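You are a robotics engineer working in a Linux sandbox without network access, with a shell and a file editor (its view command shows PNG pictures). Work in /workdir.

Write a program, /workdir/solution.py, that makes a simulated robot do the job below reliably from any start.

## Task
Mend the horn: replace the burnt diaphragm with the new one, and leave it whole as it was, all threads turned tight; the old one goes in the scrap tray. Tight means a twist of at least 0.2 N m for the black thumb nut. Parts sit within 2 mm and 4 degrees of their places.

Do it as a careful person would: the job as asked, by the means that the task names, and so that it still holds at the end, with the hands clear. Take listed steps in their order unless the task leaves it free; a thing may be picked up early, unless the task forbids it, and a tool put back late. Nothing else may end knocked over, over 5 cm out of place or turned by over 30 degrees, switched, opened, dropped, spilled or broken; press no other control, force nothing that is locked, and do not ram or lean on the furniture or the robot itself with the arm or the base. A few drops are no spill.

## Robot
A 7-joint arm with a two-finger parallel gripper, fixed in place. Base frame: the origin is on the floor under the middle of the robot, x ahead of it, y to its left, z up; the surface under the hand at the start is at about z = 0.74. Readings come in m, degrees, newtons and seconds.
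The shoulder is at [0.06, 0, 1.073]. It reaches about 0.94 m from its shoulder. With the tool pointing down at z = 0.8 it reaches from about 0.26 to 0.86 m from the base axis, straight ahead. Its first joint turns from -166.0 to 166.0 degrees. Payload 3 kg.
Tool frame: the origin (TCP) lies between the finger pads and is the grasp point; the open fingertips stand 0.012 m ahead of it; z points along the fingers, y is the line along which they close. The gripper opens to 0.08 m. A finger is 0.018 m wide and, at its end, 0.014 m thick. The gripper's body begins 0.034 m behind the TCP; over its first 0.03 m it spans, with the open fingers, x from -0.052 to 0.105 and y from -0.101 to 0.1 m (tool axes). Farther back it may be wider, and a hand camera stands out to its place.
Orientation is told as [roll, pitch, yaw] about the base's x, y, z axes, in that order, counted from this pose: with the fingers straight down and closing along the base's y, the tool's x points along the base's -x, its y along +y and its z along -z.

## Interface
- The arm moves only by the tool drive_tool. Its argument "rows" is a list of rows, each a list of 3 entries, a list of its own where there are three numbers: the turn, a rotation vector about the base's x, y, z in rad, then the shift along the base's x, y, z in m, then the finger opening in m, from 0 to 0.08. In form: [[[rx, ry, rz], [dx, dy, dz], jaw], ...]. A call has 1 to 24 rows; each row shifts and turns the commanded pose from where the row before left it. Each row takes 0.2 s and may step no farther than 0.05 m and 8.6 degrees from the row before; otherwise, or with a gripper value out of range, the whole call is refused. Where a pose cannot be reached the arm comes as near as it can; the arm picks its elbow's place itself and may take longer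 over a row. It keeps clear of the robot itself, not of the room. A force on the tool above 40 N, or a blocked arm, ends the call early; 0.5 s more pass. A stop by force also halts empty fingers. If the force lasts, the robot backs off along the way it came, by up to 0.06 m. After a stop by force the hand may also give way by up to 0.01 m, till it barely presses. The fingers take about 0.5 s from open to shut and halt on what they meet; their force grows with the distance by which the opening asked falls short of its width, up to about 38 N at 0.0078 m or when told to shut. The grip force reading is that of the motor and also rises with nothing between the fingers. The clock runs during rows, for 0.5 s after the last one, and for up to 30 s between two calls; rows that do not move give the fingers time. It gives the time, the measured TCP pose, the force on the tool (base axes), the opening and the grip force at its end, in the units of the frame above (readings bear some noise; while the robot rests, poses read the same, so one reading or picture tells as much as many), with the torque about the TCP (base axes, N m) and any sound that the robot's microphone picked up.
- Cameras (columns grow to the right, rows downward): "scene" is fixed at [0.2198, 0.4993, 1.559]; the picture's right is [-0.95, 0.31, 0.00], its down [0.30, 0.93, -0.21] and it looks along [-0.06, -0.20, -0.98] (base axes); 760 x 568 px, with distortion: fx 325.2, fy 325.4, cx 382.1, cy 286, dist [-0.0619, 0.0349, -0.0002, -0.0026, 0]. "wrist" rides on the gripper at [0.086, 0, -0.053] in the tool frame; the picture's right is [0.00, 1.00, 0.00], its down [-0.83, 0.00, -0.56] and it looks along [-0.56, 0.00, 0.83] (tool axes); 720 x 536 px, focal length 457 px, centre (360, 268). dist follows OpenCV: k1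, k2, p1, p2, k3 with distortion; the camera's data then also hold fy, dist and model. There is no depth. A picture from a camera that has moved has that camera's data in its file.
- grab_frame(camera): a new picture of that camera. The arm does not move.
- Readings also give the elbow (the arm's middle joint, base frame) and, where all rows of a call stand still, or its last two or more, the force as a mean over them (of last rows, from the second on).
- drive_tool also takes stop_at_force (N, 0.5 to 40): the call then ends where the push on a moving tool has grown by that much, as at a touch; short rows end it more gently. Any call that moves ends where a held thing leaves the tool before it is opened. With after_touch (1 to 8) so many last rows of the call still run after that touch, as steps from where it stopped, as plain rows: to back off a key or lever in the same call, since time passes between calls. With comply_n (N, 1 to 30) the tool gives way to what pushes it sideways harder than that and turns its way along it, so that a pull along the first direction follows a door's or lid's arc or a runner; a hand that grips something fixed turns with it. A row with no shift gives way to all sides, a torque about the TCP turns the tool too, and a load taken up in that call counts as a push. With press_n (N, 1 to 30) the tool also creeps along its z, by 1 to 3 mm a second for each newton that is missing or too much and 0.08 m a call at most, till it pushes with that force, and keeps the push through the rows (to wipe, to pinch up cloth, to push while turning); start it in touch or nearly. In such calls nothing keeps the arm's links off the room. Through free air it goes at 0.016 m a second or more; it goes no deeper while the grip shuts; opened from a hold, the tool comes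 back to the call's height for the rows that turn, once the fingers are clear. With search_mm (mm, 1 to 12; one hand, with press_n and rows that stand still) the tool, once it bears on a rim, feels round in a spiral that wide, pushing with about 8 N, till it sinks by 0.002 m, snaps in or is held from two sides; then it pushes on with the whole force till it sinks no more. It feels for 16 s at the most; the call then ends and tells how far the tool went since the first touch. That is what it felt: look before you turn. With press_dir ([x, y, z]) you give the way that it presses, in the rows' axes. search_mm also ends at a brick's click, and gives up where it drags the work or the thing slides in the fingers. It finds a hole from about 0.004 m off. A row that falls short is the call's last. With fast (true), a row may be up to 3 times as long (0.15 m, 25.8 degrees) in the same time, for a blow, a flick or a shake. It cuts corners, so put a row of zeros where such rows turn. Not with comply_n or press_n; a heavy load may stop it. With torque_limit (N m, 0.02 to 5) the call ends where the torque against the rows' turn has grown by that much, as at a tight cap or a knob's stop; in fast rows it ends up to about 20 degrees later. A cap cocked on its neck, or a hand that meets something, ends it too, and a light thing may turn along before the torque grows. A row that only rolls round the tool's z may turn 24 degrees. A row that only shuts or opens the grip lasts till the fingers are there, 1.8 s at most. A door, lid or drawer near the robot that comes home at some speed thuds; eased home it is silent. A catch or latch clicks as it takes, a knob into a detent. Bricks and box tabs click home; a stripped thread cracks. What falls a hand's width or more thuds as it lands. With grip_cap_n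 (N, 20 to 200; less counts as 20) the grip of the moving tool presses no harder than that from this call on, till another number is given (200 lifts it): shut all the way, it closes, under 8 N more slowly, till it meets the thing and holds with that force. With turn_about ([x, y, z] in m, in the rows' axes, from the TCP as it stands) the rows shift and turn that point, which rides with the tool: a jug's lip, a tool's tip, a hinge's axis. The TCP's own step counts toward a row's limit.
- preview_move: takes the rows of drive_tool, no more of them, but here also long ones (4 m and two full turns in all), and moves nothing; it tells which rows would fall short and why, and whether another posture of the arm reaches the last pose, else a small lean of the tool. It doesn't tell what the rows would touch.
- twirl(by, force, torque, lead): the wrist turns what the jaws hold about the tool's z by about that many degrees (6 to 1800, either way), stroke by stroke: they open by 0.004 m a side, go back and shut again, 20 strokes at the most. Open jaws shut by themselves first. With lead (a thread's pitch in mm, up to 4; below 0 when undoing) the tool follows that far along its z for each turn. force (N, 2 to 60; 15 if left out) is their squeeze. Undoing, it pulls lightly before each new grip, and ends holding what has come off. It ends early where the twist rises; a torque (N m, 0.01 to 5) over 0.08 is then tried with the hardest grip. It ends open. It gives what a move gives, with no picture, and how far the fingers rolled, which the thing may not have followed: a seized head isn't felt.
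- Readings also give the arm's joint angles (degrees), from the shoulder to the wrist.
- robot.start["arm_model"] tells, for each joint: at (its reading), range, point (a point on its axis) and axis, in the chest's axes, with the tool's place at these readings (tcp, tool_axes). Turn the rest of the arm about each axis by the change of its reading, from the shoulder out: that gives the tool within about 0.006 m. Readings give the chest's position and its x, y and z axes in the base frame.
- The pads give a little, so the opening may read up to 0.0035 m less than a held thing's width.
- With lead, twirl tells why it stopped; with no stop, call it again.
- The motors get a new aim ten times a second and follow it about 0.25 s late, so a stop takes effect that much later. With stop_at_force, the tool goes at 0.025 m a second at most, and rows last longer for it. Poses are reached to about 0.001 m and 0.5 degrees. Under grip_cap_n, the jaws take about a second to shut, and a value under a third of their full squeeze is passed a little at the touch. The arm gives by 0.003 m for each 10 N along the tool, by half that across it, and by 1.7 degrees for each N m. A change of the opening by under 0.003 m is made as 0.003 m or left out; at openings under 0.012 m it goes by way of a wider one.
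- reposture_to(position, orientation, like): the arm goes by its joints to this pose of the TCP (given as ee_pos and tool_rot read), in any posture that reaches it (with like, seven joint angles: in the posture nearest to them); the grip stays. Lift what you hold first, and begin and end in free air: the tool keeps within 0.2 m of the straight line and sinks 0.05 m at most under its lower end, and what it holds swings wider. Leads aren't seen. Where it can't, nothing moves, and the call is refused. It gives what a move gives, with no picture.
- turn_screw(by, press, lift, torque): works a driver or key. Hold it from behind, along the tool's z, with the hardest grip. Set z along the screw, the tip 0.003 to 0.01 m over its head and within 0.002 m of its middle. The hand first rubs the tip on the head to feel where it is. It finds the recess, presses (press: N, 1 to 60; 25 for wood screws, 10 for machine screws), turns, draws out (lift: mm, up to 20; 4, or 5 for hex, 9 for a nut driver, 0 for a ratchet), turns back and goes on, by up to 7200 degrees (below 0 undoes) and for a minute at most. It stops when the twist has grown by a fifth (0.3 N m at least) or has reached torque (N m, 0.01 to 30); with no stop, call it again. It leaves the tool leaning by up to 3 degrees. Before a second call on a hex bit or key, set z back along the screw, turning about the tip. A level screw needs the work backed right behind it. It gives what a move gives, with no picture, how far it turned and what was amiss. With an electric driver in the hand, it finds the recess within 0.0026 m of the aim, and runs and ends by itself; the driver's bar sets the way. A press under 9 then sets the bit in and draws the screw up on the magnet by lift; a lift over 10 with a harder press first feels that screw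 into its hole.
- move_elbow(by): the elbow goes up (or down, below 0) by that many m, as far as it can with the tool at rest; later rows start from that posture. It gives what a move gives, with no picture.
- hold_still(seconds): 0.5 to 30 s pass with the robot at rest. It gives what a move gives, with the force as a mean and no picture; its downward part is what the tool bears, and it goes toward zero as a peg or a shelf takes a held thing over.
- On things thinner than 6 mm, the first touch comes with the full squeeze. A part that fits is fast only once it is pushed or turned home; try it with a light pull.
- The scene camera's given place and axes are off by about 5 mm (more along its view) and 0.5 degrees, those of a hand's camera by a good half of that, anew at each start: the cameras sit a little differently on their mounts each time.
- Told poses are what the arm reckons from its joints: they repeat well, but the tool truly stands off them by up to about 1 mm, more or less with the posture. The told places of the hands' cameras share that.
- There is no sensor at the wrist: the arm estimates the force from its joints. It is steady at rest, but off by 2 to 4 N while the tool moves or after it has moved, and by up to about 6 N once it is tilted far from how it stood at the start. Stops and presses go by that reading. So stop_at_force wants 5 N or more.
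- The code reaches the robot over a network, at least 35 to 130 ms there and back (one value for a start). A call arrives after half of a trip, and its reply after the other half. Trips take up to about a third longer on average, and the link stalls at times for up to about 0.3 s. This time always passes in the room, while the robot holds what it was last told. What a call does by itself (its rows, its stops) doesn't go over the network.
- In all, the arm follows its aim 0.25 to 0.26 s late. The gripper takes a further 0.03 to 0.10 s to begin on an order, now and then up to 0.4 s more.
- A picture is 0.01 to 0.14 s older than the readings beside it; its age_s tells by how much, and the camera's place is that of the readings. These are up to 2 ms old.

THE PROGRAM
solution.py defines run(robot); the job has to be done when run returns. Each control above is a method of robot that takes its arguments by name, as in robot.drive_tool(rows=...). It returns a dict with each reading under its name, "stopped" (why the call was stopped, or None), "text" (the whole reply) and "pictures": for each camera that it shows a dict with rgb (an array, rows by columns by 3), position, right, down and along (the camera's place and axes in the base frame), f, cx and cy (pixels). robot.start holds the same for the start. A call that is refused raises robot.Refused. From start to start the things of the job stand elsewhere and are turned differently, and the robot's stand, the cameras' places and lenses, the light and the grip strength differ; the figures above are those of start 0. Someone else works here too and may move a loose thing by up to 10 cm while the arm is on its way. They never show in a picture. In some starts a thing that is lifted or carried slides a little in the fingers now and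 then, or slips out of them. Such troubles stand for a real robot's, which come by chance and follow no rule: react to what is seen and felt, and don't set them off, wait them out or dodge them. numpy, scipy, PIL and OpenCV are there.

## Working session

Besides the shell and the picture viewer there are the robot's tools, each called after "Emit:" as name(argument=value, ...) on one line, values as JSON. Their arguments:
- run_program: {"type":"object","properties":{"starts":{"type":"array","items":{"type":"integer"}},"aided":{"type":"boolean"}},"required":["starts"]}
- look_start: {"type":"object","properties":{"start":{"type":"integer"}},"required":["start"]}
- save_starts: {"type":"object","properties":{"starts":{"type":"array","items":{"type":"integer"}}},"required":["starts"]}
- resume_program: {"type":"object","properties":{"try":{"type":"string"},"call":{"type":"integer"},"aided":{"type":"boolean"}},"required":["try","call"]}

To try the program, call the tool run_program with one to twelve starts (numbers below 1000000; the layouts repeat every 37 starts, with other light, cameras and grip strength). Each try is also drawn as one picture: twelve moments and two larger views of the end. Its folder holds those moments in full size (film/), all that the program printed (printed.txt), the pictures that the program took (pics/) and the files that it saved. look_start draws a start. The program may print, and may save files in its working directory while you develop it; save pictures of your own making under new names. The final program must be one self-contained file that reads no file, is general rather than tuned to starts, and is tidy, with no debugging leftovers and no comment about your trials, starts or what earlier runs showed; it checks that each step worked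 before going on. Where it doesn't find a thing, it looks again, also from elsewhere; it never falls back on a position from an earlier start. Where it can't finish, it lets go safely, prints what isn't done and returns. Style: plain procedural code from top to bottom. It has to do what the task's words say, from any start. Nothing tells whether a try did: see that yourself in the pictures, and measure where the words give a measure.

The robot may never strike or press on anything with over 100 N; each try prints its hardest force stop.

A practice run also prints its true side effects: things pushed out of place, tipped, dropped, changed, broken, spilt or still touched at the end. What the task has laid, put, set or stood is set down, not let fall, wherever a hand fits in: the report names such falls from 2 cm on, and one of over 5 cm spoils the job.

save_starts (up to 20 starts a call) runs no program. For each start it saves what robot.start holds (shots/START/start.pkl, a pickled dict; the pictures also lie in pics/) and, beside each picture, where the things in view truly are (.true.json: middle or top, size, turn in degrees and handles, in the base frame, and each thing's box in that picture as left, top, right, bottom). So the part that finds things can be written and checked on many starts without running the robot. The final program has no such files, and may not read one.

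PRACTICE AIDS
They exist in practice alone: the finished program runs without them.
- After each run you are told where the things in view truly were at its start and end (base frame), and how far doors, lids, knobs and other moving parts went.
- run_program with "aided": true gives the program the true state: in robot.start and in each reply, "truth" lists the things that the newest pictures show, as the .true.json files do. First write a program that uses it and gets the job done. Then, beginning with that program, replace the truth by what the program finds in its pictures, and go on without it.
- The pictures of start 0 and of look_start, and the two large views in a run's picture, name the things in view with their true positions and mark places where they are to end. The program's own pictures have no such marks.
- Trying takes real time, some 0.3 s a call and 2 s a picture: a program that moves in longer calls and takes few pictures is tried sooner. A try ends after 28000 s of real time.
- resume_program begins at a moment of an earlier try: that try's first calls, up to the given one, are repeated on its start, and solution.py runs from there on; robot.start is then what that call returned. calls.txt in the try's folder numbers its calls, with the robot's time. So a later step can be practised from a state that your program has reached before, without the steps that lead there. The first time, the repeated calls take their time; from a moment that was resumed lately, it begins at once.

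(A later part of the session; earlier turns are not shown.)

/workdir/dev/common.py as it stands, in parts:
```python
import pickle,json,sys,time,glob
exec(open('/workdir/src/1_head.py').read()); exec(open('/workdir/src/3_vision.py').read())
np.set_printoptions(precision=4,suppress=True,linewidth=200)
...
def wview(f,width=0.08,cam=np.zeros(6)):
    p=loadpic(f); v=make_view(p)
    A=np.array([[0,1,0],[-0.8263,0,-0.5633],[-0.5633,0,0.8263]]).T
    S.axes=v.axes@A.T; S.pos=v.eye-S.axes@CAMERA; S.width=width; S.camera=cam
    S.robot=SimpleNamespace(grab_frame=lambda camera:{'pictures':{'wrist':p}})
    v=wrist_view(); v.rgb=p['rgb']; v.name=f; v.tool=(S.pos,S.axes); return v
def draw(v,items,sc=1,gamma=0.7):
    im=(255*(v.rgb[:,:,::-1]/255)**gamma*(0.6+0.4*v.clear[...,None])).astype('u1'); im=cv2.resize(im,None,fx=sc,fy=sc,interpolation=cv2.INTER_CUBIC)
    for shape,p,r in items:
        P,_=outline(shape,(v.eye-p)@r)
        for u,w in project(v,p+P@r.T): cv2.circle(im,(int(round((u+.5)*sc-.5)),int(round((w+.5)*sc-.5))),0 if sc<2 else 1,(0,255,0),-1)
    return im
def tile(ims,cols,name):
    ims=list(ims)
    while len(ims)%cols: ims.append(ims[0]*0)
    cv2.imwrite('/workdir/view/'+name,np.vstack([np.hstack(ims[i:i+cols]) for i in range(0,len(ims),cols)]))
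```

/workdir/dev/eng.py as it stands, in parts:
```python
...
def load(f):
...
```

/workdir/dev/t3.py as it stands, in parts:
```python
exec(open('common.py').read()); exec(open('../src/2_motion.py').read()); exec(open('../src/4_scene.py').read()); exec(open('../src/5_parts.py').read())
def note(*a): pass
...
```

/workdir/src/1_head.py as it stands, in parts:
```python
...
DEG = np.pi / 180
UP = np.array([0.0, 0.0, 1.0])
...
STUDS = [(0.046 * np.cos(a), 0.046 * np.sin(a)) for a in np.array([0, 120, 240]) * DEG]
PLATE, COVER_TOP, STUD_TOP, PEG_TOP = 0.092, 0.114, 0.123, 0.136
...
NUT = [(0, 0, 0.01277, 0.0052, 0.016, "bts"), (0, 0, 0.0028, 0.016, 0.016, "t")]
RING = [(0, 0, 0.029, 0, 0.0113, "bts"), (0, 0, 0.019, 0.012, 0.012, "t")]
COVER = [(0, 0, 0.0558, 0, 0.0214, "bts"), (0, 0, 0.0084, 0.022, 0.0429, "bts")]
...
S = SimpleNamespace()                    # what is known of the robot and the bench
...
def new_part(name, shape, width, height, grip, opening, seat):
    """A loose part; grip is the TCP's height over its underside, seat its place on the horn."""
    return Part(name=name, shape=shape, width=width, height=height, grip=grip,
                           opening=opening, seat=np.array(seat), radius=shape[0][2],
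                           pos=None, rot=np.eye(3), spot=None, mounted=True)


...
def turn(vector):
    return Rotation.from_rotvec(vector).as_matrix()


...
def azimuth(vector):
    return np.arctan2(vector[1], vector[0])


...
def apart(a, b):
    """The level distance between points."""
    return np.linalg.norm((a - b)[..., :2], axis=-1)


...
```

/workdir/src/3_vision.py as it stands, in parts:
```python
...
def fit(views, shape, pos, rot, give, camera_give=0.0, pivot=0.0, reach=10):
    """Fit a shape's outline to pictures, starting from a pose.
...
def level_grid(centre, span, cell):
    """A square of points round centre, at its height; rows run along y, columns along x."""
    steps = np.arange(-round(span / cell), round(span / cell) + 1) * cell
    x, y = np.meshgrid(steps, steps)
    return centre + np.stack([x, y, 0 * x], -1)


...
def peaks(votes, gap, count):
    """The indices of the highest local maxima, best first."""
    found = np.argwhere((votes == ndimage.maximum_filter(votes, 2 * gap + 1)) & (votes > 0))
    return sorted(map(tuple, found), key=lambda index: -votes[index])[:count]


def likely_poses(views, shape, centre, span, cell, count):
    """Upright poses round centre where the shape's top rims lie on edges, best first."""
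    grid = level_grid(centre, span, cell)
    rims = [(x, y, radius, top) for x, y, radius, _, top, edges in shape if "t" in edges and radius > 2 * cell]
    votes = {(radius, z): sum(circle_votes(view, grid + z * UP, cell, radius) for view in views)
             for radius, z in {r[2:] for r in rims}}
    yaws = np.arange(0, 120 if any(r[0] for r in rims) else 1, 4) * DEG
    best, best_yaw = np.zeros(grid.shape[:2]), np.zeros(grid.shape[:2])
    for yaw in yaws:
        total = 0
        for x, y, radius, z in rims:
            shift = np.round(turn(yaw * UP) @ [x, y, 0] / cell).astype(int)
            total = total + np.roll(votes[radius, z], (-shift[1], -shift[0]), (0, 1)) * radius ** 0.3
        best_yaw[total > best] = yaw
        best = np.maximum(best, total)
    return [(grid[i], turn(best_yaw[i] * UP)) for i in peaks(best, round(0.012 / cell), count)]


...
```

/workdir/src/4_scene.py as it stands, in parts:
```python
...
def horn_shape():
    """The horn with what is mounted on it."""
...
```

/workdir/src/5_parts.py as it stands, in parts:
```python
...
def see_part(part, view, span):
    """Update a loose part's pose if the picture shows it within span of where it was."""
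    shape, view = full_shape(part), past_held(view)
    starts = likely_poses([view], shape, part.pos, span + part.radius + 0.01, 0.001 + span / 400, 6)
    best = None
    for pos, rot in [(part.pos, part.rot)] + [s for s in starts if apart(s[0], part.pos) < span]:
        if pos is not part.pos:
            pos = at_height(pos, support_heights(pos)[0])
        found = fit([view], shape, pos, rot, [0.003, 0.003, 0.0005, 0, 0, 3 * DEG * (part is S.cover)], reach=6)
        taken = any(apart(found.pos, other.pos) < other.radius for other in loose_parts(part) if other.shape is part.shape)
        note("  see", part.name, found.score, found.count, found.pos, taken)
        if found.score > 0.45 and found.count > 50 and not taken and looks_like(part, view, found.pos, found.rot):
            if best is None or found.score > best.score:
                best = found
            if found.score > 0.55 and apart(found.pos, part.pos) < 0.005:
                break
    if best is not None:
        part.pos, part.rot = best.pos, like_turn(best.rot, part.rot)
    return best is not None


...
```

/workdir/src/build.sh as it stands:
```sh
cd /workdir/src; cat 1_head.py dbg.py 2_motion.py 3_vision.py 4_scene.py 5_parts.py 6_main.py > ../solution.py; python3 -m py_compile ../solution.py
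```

Emit:
run_program(starts=[5,11,22,3], aided=true)

```text
start 5: the program ran to its end; ended at 132 s after 79 calls; force stops 0; side effects: none; picture: runs/015_start5/film.png
truly, at the start (base frame, m): horn driver middle [0.536, 0.451, 0.801], turned 51.0 degrees; diaphragm middle [0.754, 0.504, 0.749], turned 65.0 degrees; driver cover middle [0.536, 0.451, 0.854], turned 51.0 degrees; black thumb nut middle [0.5, 0.479, 0.862], turned 51.0 degrees; black thumb nut middle [0.529, 0.405, 0.862], turned 51.0 degrees; black thumb nut middle [0.578, 0.468, 0.862], turned 51.0 degrees; scrap tray top [0.33, 0.55, 0.744], turned 0.0 degrees
truly, at the end (base frame, m): horn driver middle [0.536, 0.451, 0.801], turned 51.0 degrees; diaphragm middle [0.754, 0.504, 0.749], turned 65.0 degrees; driver cover middle [0.536, 0.451, 0.854], turned 51.0 degrees; black thumb nut middle [0.5, 0.479, 0.862], turned 51.0 degrees; black thumb nut middle [0.529, 0.405, 0.862], turned 51.0 degrees; black thumb nut middle [0.578, 0.468, 0.862], turned 51.0 degrees; scrap tray top [0.33, 0.55, 0.744], turned 0.0 degrees; scrap tray middle [0.33, 0.55, 0.752], turned 0.0 degrees; horn driver leaflet middle [0.596, 0.779, 0.873], turned 16.0 degrees
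== look the bench over 0
the horn is not where it was seen
the horn is not where it was seen
the horn is not where it was seen
the horn is not where it was seen
the horn is not where it was seen
the horn is not where it was seen
Not done: look the bench over; undo nut 1; undo nut 2; undo nut 3; lift the cover off; scrap the burnt diaphragm; seat the new diaphragm; put the cover back; tighten nut 1; tighten nut 2; tighten nut 3.

start 11: the program ran to its end; ended at 133 s after 79 calls; force stops 0; side effects: none; picture: runs/015_start11/film.png
truly, at the start (base frame, m): horn driver middle [0.417, 0.475, 0.801], turned 1.0 degrees; diaphragm middle [0.564, 0.577, 0.749], turned -95.0 degrees; driver cover middle [0.417, 0.475, 0.854], turned 1.0 degrees; black thumb nut middle [0.416, 0.521, 0.862], turned 1.0 degrees; black thumb nut middle [0.378, 0.452, 0.862], turned 1.0 degrees; black thumb nut middle [0.457, 0.453, 0.862], turned 1.0 degrees; scrap tray top [0.23, 0.5, 0.744], turned 0.0 degrees; scrap tray middle [0.23, 0.5, 0.752], turned 0.0 degrees; horn driver leaflet middle [0.306, 0.736, 0.873], turned 4.0 degrees
truly, at the end (base frame, m): horn driver middle [0.417, 0.475, 0.801], turned 1.0 degrees; diaphragm middle [0.564, 0.577, 0.749], turned -95.0 degrees; driver cover middle [0.417, 0.475, 0.854], turned 1.0 degrees; black thumb nut middle [0.416, 0.521, 0.862], turned 1.0 degrees; black thumb nut middle [0.378, 0.452, 0.862], turned 1.0 degrees; black thumb nut middle [0.457, 0.453, 0.862], turned 1.0 degrees; scrap tray top [0.23, 0.5, 0.744], turned 0.0 degrees; scrap tray middle [0.23, 0.5, 0.752], turned 0.0 degrees; horn driver leaflet middle [0.306, 0.736, 0.873], turned 4.0 degrees
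== look the bench over 0
the horn is not where it was seen
the horn is not where it was seen
the horn is not where it was seen
the horn is not where it was seen
the horn is not where it was seen
the horn is not where it was seen
Not done: look the bench over; undo nut 1; undo nut 2; undo nut 3; lift the cover off; scrap the burnt diaphragm; seat the new diaphragm; put the cover back; tighten nut 1; tighten nut 2; tighten nut 3.

start 22: the program ran to its end; ended at 134 s after 79 calls; force stops 0; side effects: none; picture: runs/015_start22/film.png
truly, at the start (base frame, m): horn driver middle [0.545, 0.592, 0.801], turned -21.0 degrees; diaphragm middle [0.737, 0.517, 0.749], turned -8.0 degrees; driver cover middle [0.545, 0.592, 0.854], turned -21.0 degrees; black thumb nut middle [0.562, 0.635, 0.862], turned -21.0 degrees; black thumb nut middle [0.5, 0.584, 0.862], turned -21.0 degrees; black thumb nut middle [0.574, 0.556, 0.862], turned -21.0 degrees; scrap tray top [0.28, 0.65, 0.744], turned 0.0 degrees
truly, at the end (base frame, m): horn driver middle [0.545, 0.592, 0.801], turned -21.0 degrees; diaphragm middle [0.737, 0.517, 0.749], turned -8.0 degrees; driver cover middle [0.545, 0.592, 0.854], turned -21.0 degrees; black thumb nut middle [0.562, 0.635, 0.862], turned -21.0 degrees; black thumb nut middle [0.5, 0.584, 0.862], turned -21.0 degrees; black thumb nut middle [0.574, 0.556, 0.862], turned -21.0 degrees; scrap tray top [0.28, 0.65, 0.744], turned 0.0 degrees; horn driver leaflet middle [0.454, 0.898, 0.873], turned -20.0 degrees; scrap tray middle [0.28, 0.65, 0.752], turned 0.0 degrees
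== look the bench over 0
the horn is not where it was seen
the horn is not where it was seen
the horn is not where it was seen
the horn is not where it was seen
the horn is not where it was seen
the horn is not where it was seen
Not done: look the bench over; undo nut 1; undo nut 2; undo nut 3; lift the cover off; scrap the burnt diaphragm; seat the new diaphragm; put the cover back; tighten nut 1; tighten nut 2; tighten nut 3.

start 3: the program ran to its end; ended at 128 s after 79 calls; force stops 0; side effects: none; picture: runs/015_start3/film.png
truly, at the start (base frame, m): horn driver middle [0.537, 0.536, 0.801], turned 1.0 degrees; diaphragm middle [0.518, 0.374, 0.749], turned -162.0 degrees; driver cover middle [0.537, 0.536, 0.854], turned 1.0 degrees; black thumb nut middle [0.536, 0.582, 0.862], turned 1.0 degrees; black thumb nut middle [0.498, 0.512, 0.862], turned 1.0 degrees; black thumb nut middle [0.577, 0.513, 0.862], turned 1.0 degrees; scrap tray top [0.366, 0.51, 0.744], turned -93.0 degrees
truly, at the end (base frame, m): horn driver middle [0.537, 0.536, 0.801], turned 1.0 degrees; diaphragm middle [0.518, 0.374, 0.749], turned -162.0 degrees; driver cover middle [0.537, 0.536, 0.854], turned 1.0 degrees; black thumb nut middle [0.536, 0.582, 0.862], turned 1.0 degrees; black thumb nut middle [0.498, 0.512, 0.862], turned 1.0 degrees; black thumb nut middle [0.577, 0.513, 0.862], turned 1.0 degrees; scrap tray top [0.366, 0.51, 0.744], turned -93.0 degrees; horn driver leaflet middle [0.525, 0.785, 0.873], turned 2.0 degrees; scrap tray middle [0.366, 0.51, 0.752], turned -93.0 degrees
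== look the bench over 0
the horn is not where it was seen
the horn is not where it was seen
the horn is not where it was seen
the horn is not where it was seen
the horn is not where it was seen
the horn is not where it was seen
Not done: look the bench over; undo nut 1; undo nut 2; undo nut 3; lift the cover off; scrap the burnt diaphragm; seat the new diaphragm; put the cover back; tighten nut 1; tighten nut 2; tighten nut 3.
```

```bash
cd /workdir; head -40 runs/015_start5/log.txt | cut -c1-220
```

```text
== look the bench over 0
   drive 2 {} t1.4 p[0.4755, 0.0737, 1.1104] r[-0.1, -0.1, -0.1] F[0.3, 0.2, 0.0] T[0.0, 0.0, 0.01] w0.0000 g39 J[10, -23, 0, 137, 0, 66, 10]  
   drive 10 {} t4.5 p[0.4357, 0.3603, 1.13] r[0.1, 8.2, 43.4] F[0.4, -1.1, 0.0] T[0.12, -0.04, 0.17] w0.0000 g39 J[26, -1, 16, 110, 0, 79, 0]  
    PIC 1 w 0 held None
      truth horn[0.536, 0.451, 0.801] y51 t0; diap[0.754, 0.504, 0.749] y65 t0; cove[0.536, 0.451, 0.854] y51 t0; nut[0.5, 0.479, 0.862] y51 t0; nut[0.529, 0.405, 0.862] y51 t0; nut[0.578, 0.468, 0.862] y51 t0; tray[0.33
   drive 24 {} t10.3 p[0.5414, 0.4532, 0.9599] r[0.1, -0.6, -143.5] F[0.6, -1.0, -0.6] T[0.06, -0.04, -0.14] w0.0000 g40 J[18, 29, 28, 98, -16, 57, -163]  
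   drive 2 {} t11.3 p[0.5454, 0.457, 0.9528] r[0.1, -0.2, -136.5] F[1.4, -1.2, -1.7] T[-0.05, 0.11, -0.11] w0.0000 g39 J[17, 30, 29, 97, -17, 56, -169]  
    PIC 2 w 0 held None
      truth horn[0.536, 0.451, 0.801] y51 t0; diap[0.754, 0.504, 0.749] y65 t0; cove[0.536, 0.451, 0.854] y51 t0; nut[0.5, 0.479, 0.862] y51 t0; nut[0.529, 0.405, 0.862] y51 t0; nut[0.578, 0.468, 0.862] y51 t0; tray[0.33
  calibration view None None
   drive 12 {} t14.6 p[0.5469, 0.4467, 0.9526] r[-0.2, 0.3, 143.3] F[1.3, 0.3, -1.4] T[-0.07, 0.19, 0.07] w0.0000 g39 J[28, 27, 15, 100, -9, 53, -95]  
    PIC 3 w 0 held None
      truth horn[0.536, 0.451, 0.801] y51 t0; diap[0.754, 0.504, 0.749] y65 t0; cove[0.536, 0.451, 0.854] y51 t0; nut[0.5, 0.479, 0.862] y51 t0; nut[0.529, 0.405, 0.862] y51 t0; nut[0.578, 0.468, 0.862] y51 t0; tray[0.33
  calibration view 0.4724 [0.5342, 0.452, 0.7361]
   drive 12 {} t17.8 p[0.5335, 0.4417, 0.9529] r[-0.2, -0.2, 63.6] F[-0.7, -0.6, -0.9] T[-0.05, -0.14, -0.1] w0.0000 g39 J[38, 24, 4, 103, -2, 52, -18]  
    PIC 4 w 0 held None
      truth horn[0.536, 0.451, 0.801] y51 t0; diap[0.754, 0.504, 0.749] y65 t0; cove[0.536, 0.451, 0.854] y51 t0; nut[0.5, 0.479, 0.862] y51 t0; nut[0.529, 0.405, 0.862] y51 t0; nut[0.578, 0.468, 0.862] y51 t0; tray[0.33
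  calibration view None None
   drive 12 {} t21.0 p[0.529, 0.4537, 0.952] r[0.2, 0.1, -16.9] F[0.0, -0.6, -1.9] T[-0.01, -0.23, -0.04] w0.0000 g39 J[51, 25, -8, 102, 4, 52, 58]  
    PIC 5 w 0 held None
      truth horn[0.536, 0.451, 0.801] y51 t0; diap[0.754, 0.504, 0.749] y65 t0; cove[0.536, 0.451, 0.854] y51 t0; nut[0.5, 0.479, 0.862] y51 t0; nut[0.529, 0.405, 0.862] y51 t0; nut[0.578, 0.468, 0.862] y51 t0; tray[0.33
  calibration view None None
 TROUBLE the horn is not where it was seen
   drive 2 {} t22.2 p[0.529, 0.4537, 0.952] r[0.2, 0.0, -16.8] F[0.0, -0.6, -1.8] T[-0.02, -0.22, -0.05] w0.0000 g40 J[51, 25, -8, 102, 4, 52, 58]  
   drive 2 {} t23.2 p[0.529, 0.4537, 0.952] r[0.2, 0.0, -16.8] F[0.0, -0.9, -1.9] T[0.02, -0.22, -0.04] w0.0000 g40 J[51, 25, -8, 102, 4, 52, 58]  
   drive 10 {} t26.3 p[0.4357, 0.3586, 1.131] r[0.1, 7.9, 43.6] F[2.6, -1.1, -1.8] T[0.18, 0.06, -0.17] w0.0000 g39 J[47, -2, -3, 110, 0, 79, 0]  
    PIC 6 w 0 held None
      truth horn[0.536, 0.451, 0.801] y51 t0; diap[0.754, 0.504, 0.749] y65 t0; cove[0.536, 0.451, 0.854] y51 t0; nut[0.5, 0.479, 0.862] y51 t0; nut[0.529, 0.405, 0.862] y51 t0; nut[0.578, 0.468, 0.862] y51 t0; tray[0.33
   drive 24 {} t32.0 p[0.5468, 0.4581, 0.9534] r[0.0, 0.0, -136.6] F[0.3, -1.9, -0.4] T[0.31, 0.04, 0.04] w0.0000 g39 J[35, 27, 9, 97, -5, 54, -177]  
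   drive 1 {} t32.8 p[0.5464, 0.458, 0.953] r[-0.1, 0.0, -136.8] F[0.6, -1.7, -0.6] T[0.28, 0.09, 0.08] w0.0000 g39 J[35, 27, 9, 97, -5, 54, -176]  
    PIC 7 w 0 held None
      truth horn[0.536, 0.451, 0.801] y51 t0; diap[0.754, 0.504, 0.749] y65 t0; cove[0.536, 0.451, 0.854] y51 t0; nut[0.5, 0.479, 0.862] y51 t0; nut[0.529, 0.405, 0.862] y51 t0; nut[0.578, 0.468, 0.862] y51 t0; tray[0.33
  calibration view None None
   drive 12 {} t36.0 p[0.5468, 0.4449, 0.9533] r[0.0, 0.0, 143.4] F[-0.1, -0.5, -1.2] T[-0.08, -0.03, -0.05] w0.0000 g39 J[45, 26, -3, 100, 1, 53, -102]  
    PIC 8 w 0 held None
      truth horn[0.536, 0.451, 0.801] y51 t0; diap[0.754, 0.504, 0.749] y65 t0; cove[0.536, 0.451, 0.854] y51 t0; nut[0.5, 0.479, 0.862] y51 t0; nut[0.529, 0.405, 0.862] y51 t0; nut[0.578, 0.468, 0.862] y51 t0; tray[0.33
  calibration view 0.4873 [0.5344, 0.4522, 0.7363]
   drive 12 {} t39.2 p[0.5329, 0.4423, 0.9526] r[0.0, -0.1, 63.5] F[0.4, -1.4, -2.1] T[0.3, 0.05, -0.12] w0.0000 g39 J[56, 24, -15, 103, 8, 52, -25]  
    PIC 9 w 0 held None
      truth horn[0.536, 0.451, 0.801] y51 t0; diap[0.754, 0.504, 0.749] y65 t0; cove[0.536, 0.451, 0.854] y51 t0; nut[0.5, 0.479, 0.862] y51 t0; nut[0.529, 0.405, 0.862] y51 t0; nut[0.578, 0.468, 0.862] y51 t0; tray[0.33
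```

```bash
cd /workdir/dev && cat > base.py <<'E'
exec(open('/workdir/dev/common.py').read())
for _f in ('2_motion','4_scene','5_parts'): exec(open(f'/workdir/src/{_f}.py').read())
def note(*a): pass
def init():
    vars(S).update(held=None, bench=0.74, tray_pos=None)
    S.nuts = [new_part("thumb nut", NUT, 0.026, 0.016, 0.015, 0.04, (x, y, COVER_TOP)) for x, y in STUDS]
    S.cover = new_part("cover", COVER, 0.017, 0.044, 0.037, 0.04, (0, 0, PLATE))
    S.old = new_part("burnt diaphragm", RING, 0.058, 0.018, 0.014, 0.076, (0, 0, PLATE))
    S.new = new_part("new diaphragm", RING, 0.058, 0.018, 0.014, 0.076, (0, 0, PLATE))
    S.new.mounted = False
    S.parts = S.nuts + [S.cover, S.old, S.new]
def runpic(d,n):
    """n-th picture (1-based, as in log) of a run, with S restored"""
    P=pickle.load(open(f'/workdir/runs/{d}/pics.pkl','rb'))[n-1]
    F=sorted(glob.glob(f'/workdir/runs/{d}/pics/*wrist.png'))
    F=[f for f in F if not f.split('/')[-1].startswith('000')]
    init(); v=wview(F[n-1],P['width'],P['cam']); S.bench=P['bench']; S.horn_pos,S.horn_rot=P['horn']
    for p,m,q in zip(S.parts,P['mounted'],P['pos']): p.mounted=m; p.pos=q
    if P['held']:
        S.held=[p for p in S.parts if p.name==P['held'][0]][0]; S.held_pos,S.held_rot=P['held'][1:]
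    v.truth=P['truth']; return v
E
cat > t5.py <<'E'
exec(open('base.py').read())
ims=[]
for n in (2,3,4,5):
    v=runpic('015_start5',n); sh=horn_shape()
    F=[fit([v],sh,p,r,[0.01, 0.01, 0.01, 0, 0, 5 * DEG],pivot=COVER_TOP) for p,r in likely_poses([v],sh,S.horn_pos,0.03,0.0015,3)]
    F.append(fit([v],sh,S.horn_pos,S.horn_rot,[0.01, 0.01, 0.01, 0, 0, 5 * DEG],pivot=COVER_TOP))
    print(S.horn_pos,[(round(f.score,2),f.count,f.pos,round(azimuth(f.rot[:,0])/DEG)) for f in F])
    ims.append(draw(v,[(sh,F[-1].pos,F[-1].rot)]))
tile(ims,2,'a.png')
E
python3 t5.py
```

```text
[0.5385 0.4514 0.74  ] [(0.09, 697, array([0.5256, 0.439 , 0.7385]), 44), (0.26, 639, array([0.5698, 0.4198, 0.7363]), 81), (0.09, 636, array([0.5257, 0.4637, 0.7389]), 77), (0.82, 651, array([0.5339, 0.4487, 0.7365]), 21)]
[0.5385 0.4514 0.74  ] [(0.47, 655, array([0.5342, 0.452 , 0.7361]), 47), (0.08, 695, array([0.521 , 0.4618, 0.7376]), 74), (0.2, 608, array([0.5057, 0.4817, 0.7363]), 101), (0.8, 638, array([0.5341, 0.4518, 0.736 ]), 21)]
[0.5385 0.4514 0.74  ] [(0.11, 616, array([0.5145, 0.4556, 0.7356]), 75), (0.2, 604, array([0.5262, 0.4398, 0.7391]), 3), (0.06, 602, array([0.5654, 0.4224, 0.7409]), 37), (0.8, 646, array([0.5374, 0.4525, 0.7363]), 21)]
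[0.5385 0.4514 0.74  ] [(0.09, 655, array([0.5485, 0.4724, 0.7434]), 64), (0.11, 596, array([0.5215, 0.4559, 0.7367]), 15), (0.4, 647, array([0.5383, 0.4494, 0.7361]), 66), (0.76, 642, array([0.5384, 0.4494, 0.7361]), 21)]
```

View /workdir/view/a.png

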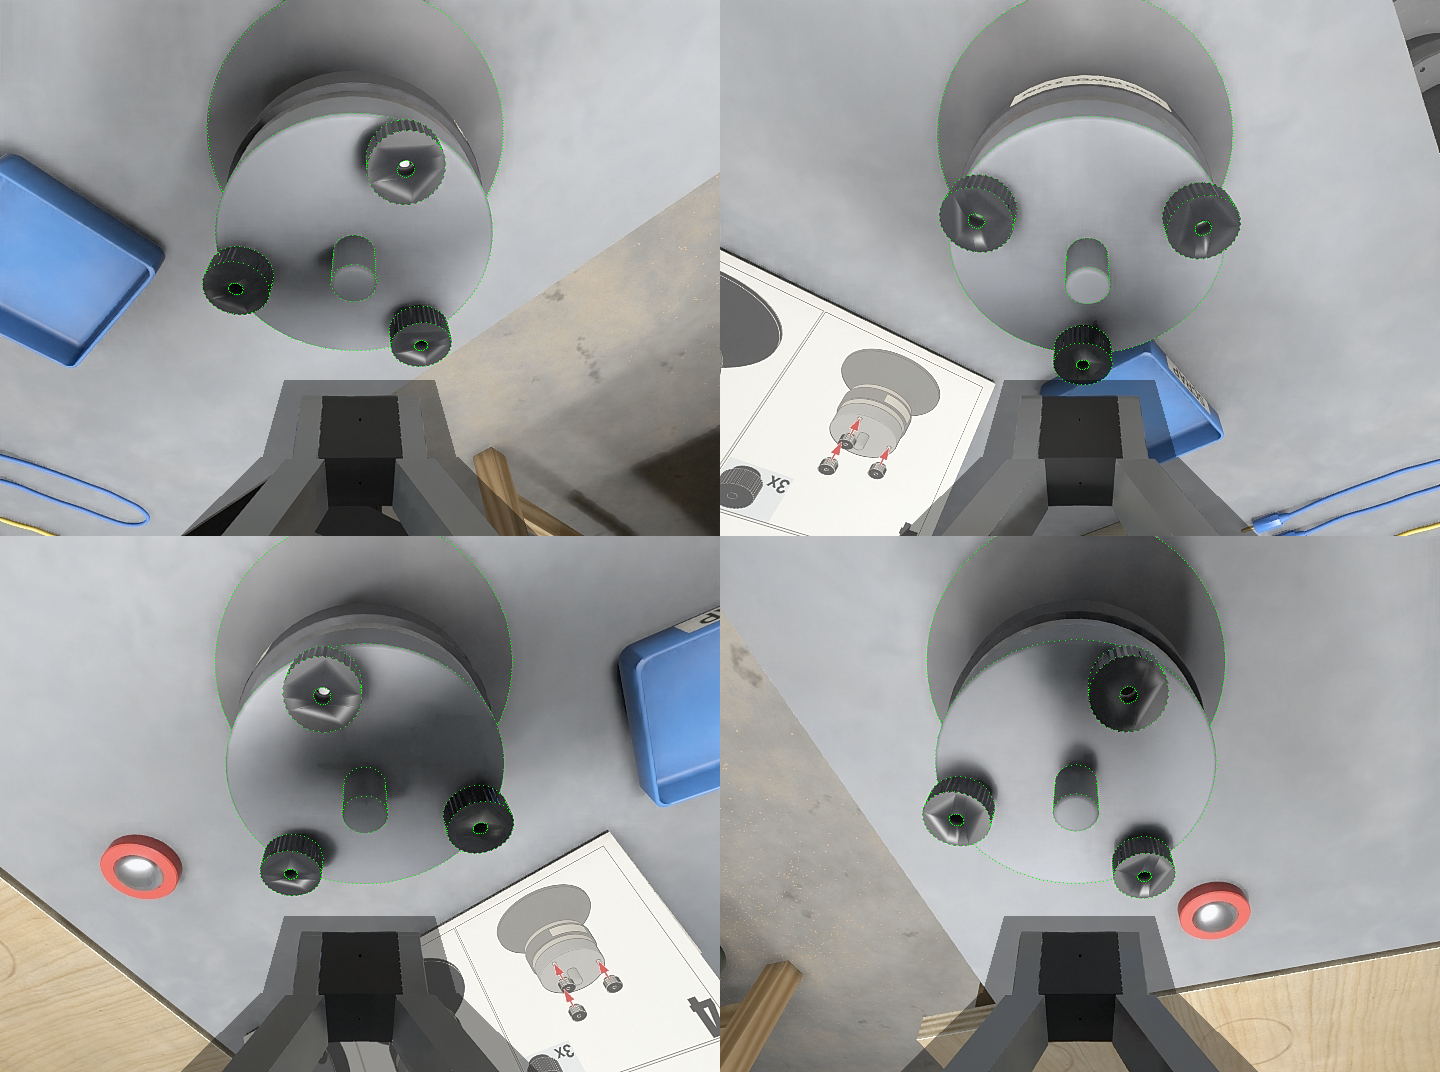

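```bash
cd /workdir && python3 - <<'E'
p='src/3_vision.py'; s=open(p).read()
s=s.replace('''    """Upright poses round centre where the shape's top rims lie on edges, best first."""
    grid = level_grid(centre, span, cell)
''','''    """Upright poses within span of centre where the shape's top rims lie on edges, best first."""
    grid = level_grid(centre, span + shape[0][2] + 4 * cell, cell)
''')
s=s.replace('''    return [(grid[i], turn(best_yaw[i] * UP)) for i in peaks(best, round(0.012 / cell), count)]''','''    best[apart(grid, centre) > span] = 0
    return [(grid[i], turn(best_yaw[i] * UP)) for i in peaks(best, round(0.012 / cell), count)]''')
open(p,'w').write(s)
p='src/5_parts.py'; s=open(p).read()
s=s.replace('''part.pos, span + part.radius + 0.01, 0.001 + span / 400, 6)''','''part.pos, span, 0.001 + span / 400, 6)''')
s=s.replace('''[s for s in starts if apart(s[0], part.pos) < span]''','starts')
open(p,'w').write(s)
E
cd dev; python3 t5.py; cd ..; sh src/build.sh
```

```text
[0.5385 0.4514 0.74  ] [(0.82, 651, array([0.5339, 0.4487, 0.7365]), 21), (0.23, 593, array([0.5128, 0.4339, 0.7386]), 107), (0.82, 651, array([0.5339, 0.4487, 0.7365]), 21)]
[0.5385 0.4514 0.74  ] [(0.8, 638, array([0.5341, 0.4518, 0.736 ]), 21), (0.15, 679, array([0.5337, 0.4804, 0.7401]), 103), (0.18, 685, array([0.5097, 0.4492, 0.7343]), 51), (0.8, 638, array([0.5341, 0.4518, 0.736 ]), 21)]
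[0.5385 0.4514 0.74  ] [(0.8, 646, array([0.5374, 0.4525, 0.7363]), 21), (0.22, 599, array([0.5473, 0.4774, 0.7377]), 57), (0.09, 696, array([0.5623, 0.452 , 0.7347]), 19), (0.8, 646, array([0.5374, 0.4525, 0.7363]), 21)]
[0.5385 0.4514 0.74  ] [(0.76, 642, array([0.5384, 0.4494, 0.7361]), 21), (0.11, 574, array([0.5212, 0.4738, 0.7384]), 113), (0.21, 608, array([0.5601, 0.4401, 0.7385]), 109), (0.76, 642, array([0.5384, 0.4494, 0.7361]), 21)]
```

Emit:
run_program(starts=[5,11,22,3], aided=true)

```text
start 5: the program ran to its end; ended at 451 s after 233 calls; force stops 0; side effects: none; picture: runs/016_start5/film.png
truly, at the start (base frame, m): horn driver middle [0.536, 0.451, 0.801], turned 51.0 degrees; diaphragm middle [0.754, 0.504, 0.749], turned 65.0 degrees; driver cover middle [0.536, 0.451, 0.854], turned 51.0 degrees; black thumb nut middle [0.5, 0.479, 0.862], turned 51.0 degrees; black thumb nut middle [0.529, 0.405, 0.862], turned 51.0 degrees; black thumb nut middle [0.578, 0.468, 0.862], turned 51.0 degrees; scrap tray top [0.33, 0.55, 0.744], turned 0.0 degrees
truly, at the end (base frame, m): horn driver middle [0.536, 0.449, 0.802], turned 51.0 degrees; diaphragm middle [0.754, 0.504, 0.749], turned 65.0 degrees; driver cover middle [0.348, 0.395, 0.762], turned 91.0 degrees; black thumb nut middle [0.236, 0.434, 0.748], turned 125.0 degrees; black thumb nut middle [0.279, 0.683, 0.748], turned 68.0 degrees; black thumb nut middle [0.712, 0.382, 0.748], turned -99.0 degrees; burnt diaphragm middle [0.33, 0.549, 0.753], turned 93.0 degrees; scrap tray top [0.33, 0.55, 0.744], turned 0.0 degrees; scrap tray middle [0.33, 0.55, 0.752], turned 0.0 degrees; blue plug middle [0.074, 0.538, 0.747], turned 0.0 degrees; blue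 lead middle [0.05, 0.414, 0.743]; blue plug middle [0.026, 0.538, 0.747], turned 0.0 degrees; test speaker middle [0.05, 0.685, 0.786], turned 0.0 degrees
== look the bench over 0
calibrated 0.7945 [0.536, 0.4503, 0.7399] [-0.1186, -0.3287, -4.4451, -1.5137, 1.4851, 1.8127]
survey [0.331, 0.5493, 0.7399] [0.7555, 0.5029, 0.7398] [0.348, 0.3943, 0.7399]
== undo nut 1 36.7
off after 14
== undo nut 2 157
off after 13
== undo nut 3 267.2
off after 13
== lift the cover off 382
== scrap the burnt diaphragm 409.5
== seat the new diaphragm 443.1
the hand cannot get at the new diaphragm
the hand cannot get at the new diaphragm
the hand cannot get at the new diaphragm
the hand cannot get at the new diaphragm
the hand cannot get at the new diaphragm
the hand cannot get at the new diaphragm
Not done: seat the new diaphragm; put the cover back; tighten nut 1; tighten nut 2; tighten nut 3.

start 11: the program ran to its end; ended at 939 s after 429 calls; force stops 0; side effects: none; picture: runs/016_start11/film.png
truly, at the start (base frame, m): horn driver middle [0.417, 0.475, 0.801], turned 1.0 degrees; diaphragm middle [0.564, 0.577, 0.749], turned -95.0 degrees; driver cover middle [0.417, 0.475, 0.854], turned 1.0 degrees; black thumb nut middle [0.416, 0.521, 0.862], turned 1.0 degrees; black thumb nut middle [0.378, 0.452, 0.862], turned 1.0 degrees; black thumb nut middle [0.457, 0.453, 0.862], turned 1.0 degrees; scrap tray top [0.23, 0.5, 0.744], turned 0.0 degrees; scrap tray middle [0.23, 0.5, 0.752], turned 0.0 degrees; horn driver leaflet middle [0.306, 0.736, 0.873], turned 4.0 degrees
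truly, at the end (base frame, m): horn driver middle [0.418, 0.475, 0.801], turned 1.0 degrees; driver cover middle [0.418, 0.476, 0.854], turned 1.0 degrees; black thumb nut middle [0.417, 0.521, 0.862], turned 149.0 degrees; black thumb nut middle [0.378, 0.452, 0.862], turned 148.0 degrees; black thumb nut middle [0.458, 0.453, 0.862], turned 171.0 degrees; burnt diaphragm middle [0.23, 0.5, 0.753], turned 31.0 degrees; scrap tray top [0.23, 0.5, 0.744], turned 0.0 degrees; scrap tray middle [0.23, 0.5, 0.752], turned 0.0 degrees; horn driver leaflet middle [0.306, 0.736, 0.873], turned 4.0 degrees
== look the bench over 0
calibrated 0.7772 [0.418, 0.4742, 0.7402] [0.8918, -0.6746, 1.8789, 0.546, -5.6504, -3.9276]
survey [0.231, 0.4982, 0.7402] [0.5652, 0.5753, 0.7401] [0.566, 0.3342, 0.7402]
== undo nut 1 36.2
off after 13
== undo nut 2 145.7
off after 13
== undo nut 3 253
off after 13
== lift the cover off 364
== scrap the burnt diaphragm 394.1
== seat the new diaphragm 435.5
mounted new diaphragm 0.8783 [0.0985, -0.1726, -0.5543] [-0.0034, 0.086, 57.2957]
== put the cover back 466.6
mounted cover 0.8616 [0.0361, 0.9291, -0.1612] [0.0807, -0.0527, 57.2957]
== tighten nut 1 493.5
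twirl 188 t601.2 p[0.4165, 0.5199, 0.8693] r[0.0, -0.3, 58.7] F[-1.3, 1.6, -2.1] T[-0.16, -0.07, -0.18] w0.0390 g0 J[51, 29, 3, 109, -2, 41, -1] the twist at the wrist rose to the torque asked for 
nut down 0.742 [0.395, -0.2819, -0.6539]
== tighten nut 2 623.8
twirl 632 t780.1 p[0.3772, 0.4513, 0.8722] r[0.0, -0.2, 79.4] F[0.2, 0.4, -1.1] T[-0.15, -0.14, 0.04] w0.0395 g0 J[80, 20, -25, 126, 14, 35, -34] the twist at the wrist rose to the torque asked for 
nut down 0.671 [-0.017, 0.0119, 0.3079]
== tighten nut 3 805.2
twirl 180 t913.9 p[0.4586, 0.4521, 0.8703] r[0.3, 0.4, 98.3] F[-2.0, 0.9, -3.8] T[-0.02, -0.24, 0.01] w0.0388 g0 J[57, 25, -8, 115, 5, 39, -53] the twist at the wrist rose to the torque asked for 
nut down 0.7589 [0.002, -0.1141, -0.0228]
The horn is mended.

start 22: the program ran to its end; ended at 966 s after 444 calls; force stops 0; side effects: none; picture: runs/016_start22/film.png
truly, at the start (base frame, m): horn driver middle [0.545, 0.592, 0.801], turned -21.0 degrees; diaphragm middle [0.737, 0.517, 0.749], turned -8.0 degrees; driver cover middle [0.545, 0.592, 0.854], turned -21.0 degrees; black thumb nut middle [0.562, 0.635, 0.862], turned -21.0 degrees; black thumb nut middle [0.5, 0.584, 0.862], turned -21.0 degrees; black thumb nut middle [0.574, 0.556, 0.862], turned -21.0 degrees; scrap tray top [0.28, 0.65, 0.744], turned 0.0 degrees
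truly, at the end (base frame, m): horn driver middle [0.54, 0.591, 0.801], turned -19.0 degrees; driver cover middle [0.54, 0.591, 0.854], turned -19.0 degrees; black thumb nut middle [0.556, 0.635, 0.862], turned -38.0 degrees; black thumb nut middle [0.495, 0.583, 0.862], turned 142.0 degrees; black thumb nut middle [0.57, 0.556, 0.862], turned -43.0 degrees; burnt diaphragm middle [0.278, 0.651, 0.753], turned -29.0 degrees; scrap tray top [0.28, 0.65, 0.744], turned 0.0 degrees; horn driver leaflet middle [0.454, 0.898, 0.873], turned -20.0 degrees; scrap tray middle [0.28, 0.65, 0.752], turned 0.0 degrees
== look the bench over 0
calibrated 0.7932 [0.5445, 0.5915, 0.7402] [-1.9664, -1.2597, -3.099, -1.5376, 0.3331, 0.441]
survey [0.2785, 0.6515, 0.7402] [0.7341, 0.5182, 0.7401] [0.3685, 0.4875, 0.7402]
== undo nut 1 37
off after 12
== undo nut 2 142.4
off after 13
== undo nut 3 256.1
off after 12
== lift the cover off 356.2
== scrap the burnt diaphragm 383.9
== seat the new diaphragm 426.6
mounted new diaphragm 0.9267 [0.7683, 0.4511, -0.8061] [-0.0918, -0.2115, 57.2953]
== put the cover back 489.2
mounted cover 0.7743 [0.0578, -0.0423, 0.0431] [-0.1411, -0.0015, 57.2956]
== tighten nut 1 513.5
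twirl 450 t633.6 p[0.557, 0.6349, 0.8718] r[-0.9, -1.7, 89.5] F[-0.4, 2.2, -1.2] T[-0.33, -0.16, 0.09] w0.0385 g0 J[45, 66, 14, 43, -13, 69, -33] the twist at the wrist rose to the torque asked for 
nut down 0.8042 [-0.1317, 0.0735, 0.2458]
== tighten nut 2 654.5
twirl 241 t784.4 p[0.4956, 0.5831, 0.8694] r[-0.1, 0.6, 45.4] F[1.4, -0.6, 0.5] T[0.07, 0.25, 0.12] w0.0388 g0 J[49, 45, 4, 80, -3, 54, 9] the twist at the wrist rose to the torque asked for 
nut down 0.7541 [-0.1055, 0.0409, 0.1208]
== tighten nut 3 809.6
twirl 356 t937.6 p[0.5708, 0.5565, 0.8705] r[-0.2, -0.2, 46.7] F[-0.6, 0.6, 1.2] T[-0.16, -0.01, 0.13] w0.0385 g0 J[44, 50, 4, 71, -4, 58, 2] the twist at the wrist rose to the torque asked for 
nut down 0.8161 [-0.2271, 0.0733, -0.789]
The horn is mended.

start 3: the program ran to its end; ended at 914 s after 424 calls; force stops 1, the hardest at 40 N; side effects: none; picture: runs/016_start3/film.png
truly, at the start (base frame, m): horn driver middle [0.537, 0.536, 0.801], turned 1.0 degrees; diaphragm middle [0.518, 0.374, 0.749], turned -162.0 degrees; driver cover middle [0.537, 0.536, 0.854], turned 1.0 degrees; black thumb nut middle [0.536, 0.582, 0.862], turned 1.0 degrees; black thumb nut middle [0.498, 0.512, 0.862], turned 1.0 degrees; black thumb nut middle [0.577, 0.513, 0.862], turned 1.0 degrees; scrap tray top [0.366, 0.51, 0.744], turned -93.0 degrees
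truly, at the end (base frame, m): horn driver middle [0.534, 0.537, 0.801], turned 0.0 degrees; driver cover middle [0.533, 0.537, 0.854], turned 0.0 degrees; black thumb nut middle [0.534, 0.583, 0.862], turned 174.0 degrees; black thumb nut middle [0.494, 0.514, 0.862], turned 120.0 degrees; black thumb nut middle [0.573, 0.514, 0.862], turned -5.0 degrees; burnt diaphragm middle [0.365, 0.511, 0.753], turned -60.0 degrees; scrap tray top [0.366, 0.51, 0.744], turned -93.0 degrees; horn driver leaflet middle [0.525, 0.785, 0.873], turned 2.0 degrees; scrap tray middle [0.366, 0.51, 0.752], turned -93.0 degrees
== look the bench over 0
calibrated 0.7417 [0.5359, 0.5362, 0.7404] [-2.044, 3.9674, -1.825, 3.217, 0.1161, 1.8827]
survey [0.3656, 0.5103, 0.7404] [0.5158, 0.3749, 0.7403] [0.6799, 0.3922, 0.7404]
== undo nut 1 35.6
off after 13
== undo nut 2 143.2
off after 13
== undo nut 3 251.5
off after 12
== lift the cover off 352
== scrap the burnt diaphragm 376.8
== seat the new diaphragm 414.2
mounted new diaphragm 0.8598 [0.3714, -0.0295, -0.8662] [-0.3797, -0.0806, 57.2945]
== put the cover back 435.6
mounted cover 0.7851 [-0.1604, 0.4566, 0.0881] [0.0503, 0.4705, 57.2938]
== tighten nut 1 457.3
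twirl 181 t570.5 p[0.5357, 0.5821, 0.8706] r[0.1, 0.3, 57.4] F[1.6, 0.8, 0.5] T[-0.14, 0.23, -0.08] w0.0385 g0 J[53, 50, -3, 71, 3, 58, -8] the twist at the wrist rose to the torque asked for 
nut down 0.6999 [-0.4646, 0.203, -1.2288]
== tighten nut 2 591.7
twirl 323 t730.6 p[0.4926, 0.5138, 0.8725] r[0.0, 0.3, -163.3] F[-0.9, 0.1, 1.2] T[0.04, 0.01, 0.05] w0.0389 g0 J[47, 34, 2, 98, -2, 46, -145] the twist at the wrist rose to the torque asked for 
nut down 0.7024 [0.0033, 0.0094, -1.0296]
== tighten nut 3 754.1
searched [1.7499, -0.9023, -0.0074]
twirl 483 t882.4 p[0.5735, 0.5139, 0.871] r[-0.1, -0.6, 53.1] F[-1.2, 1.2, -1.1] T[-0.15, 0.05, -0.01] w0.0396 g0 J[47, 44, -3, 82, 2, 52, -9] the twist at the wrist rose to the torque asked for 
nut down 0.771 [0.0435, -0.0602, -0.8548]
The horn is mended.
```

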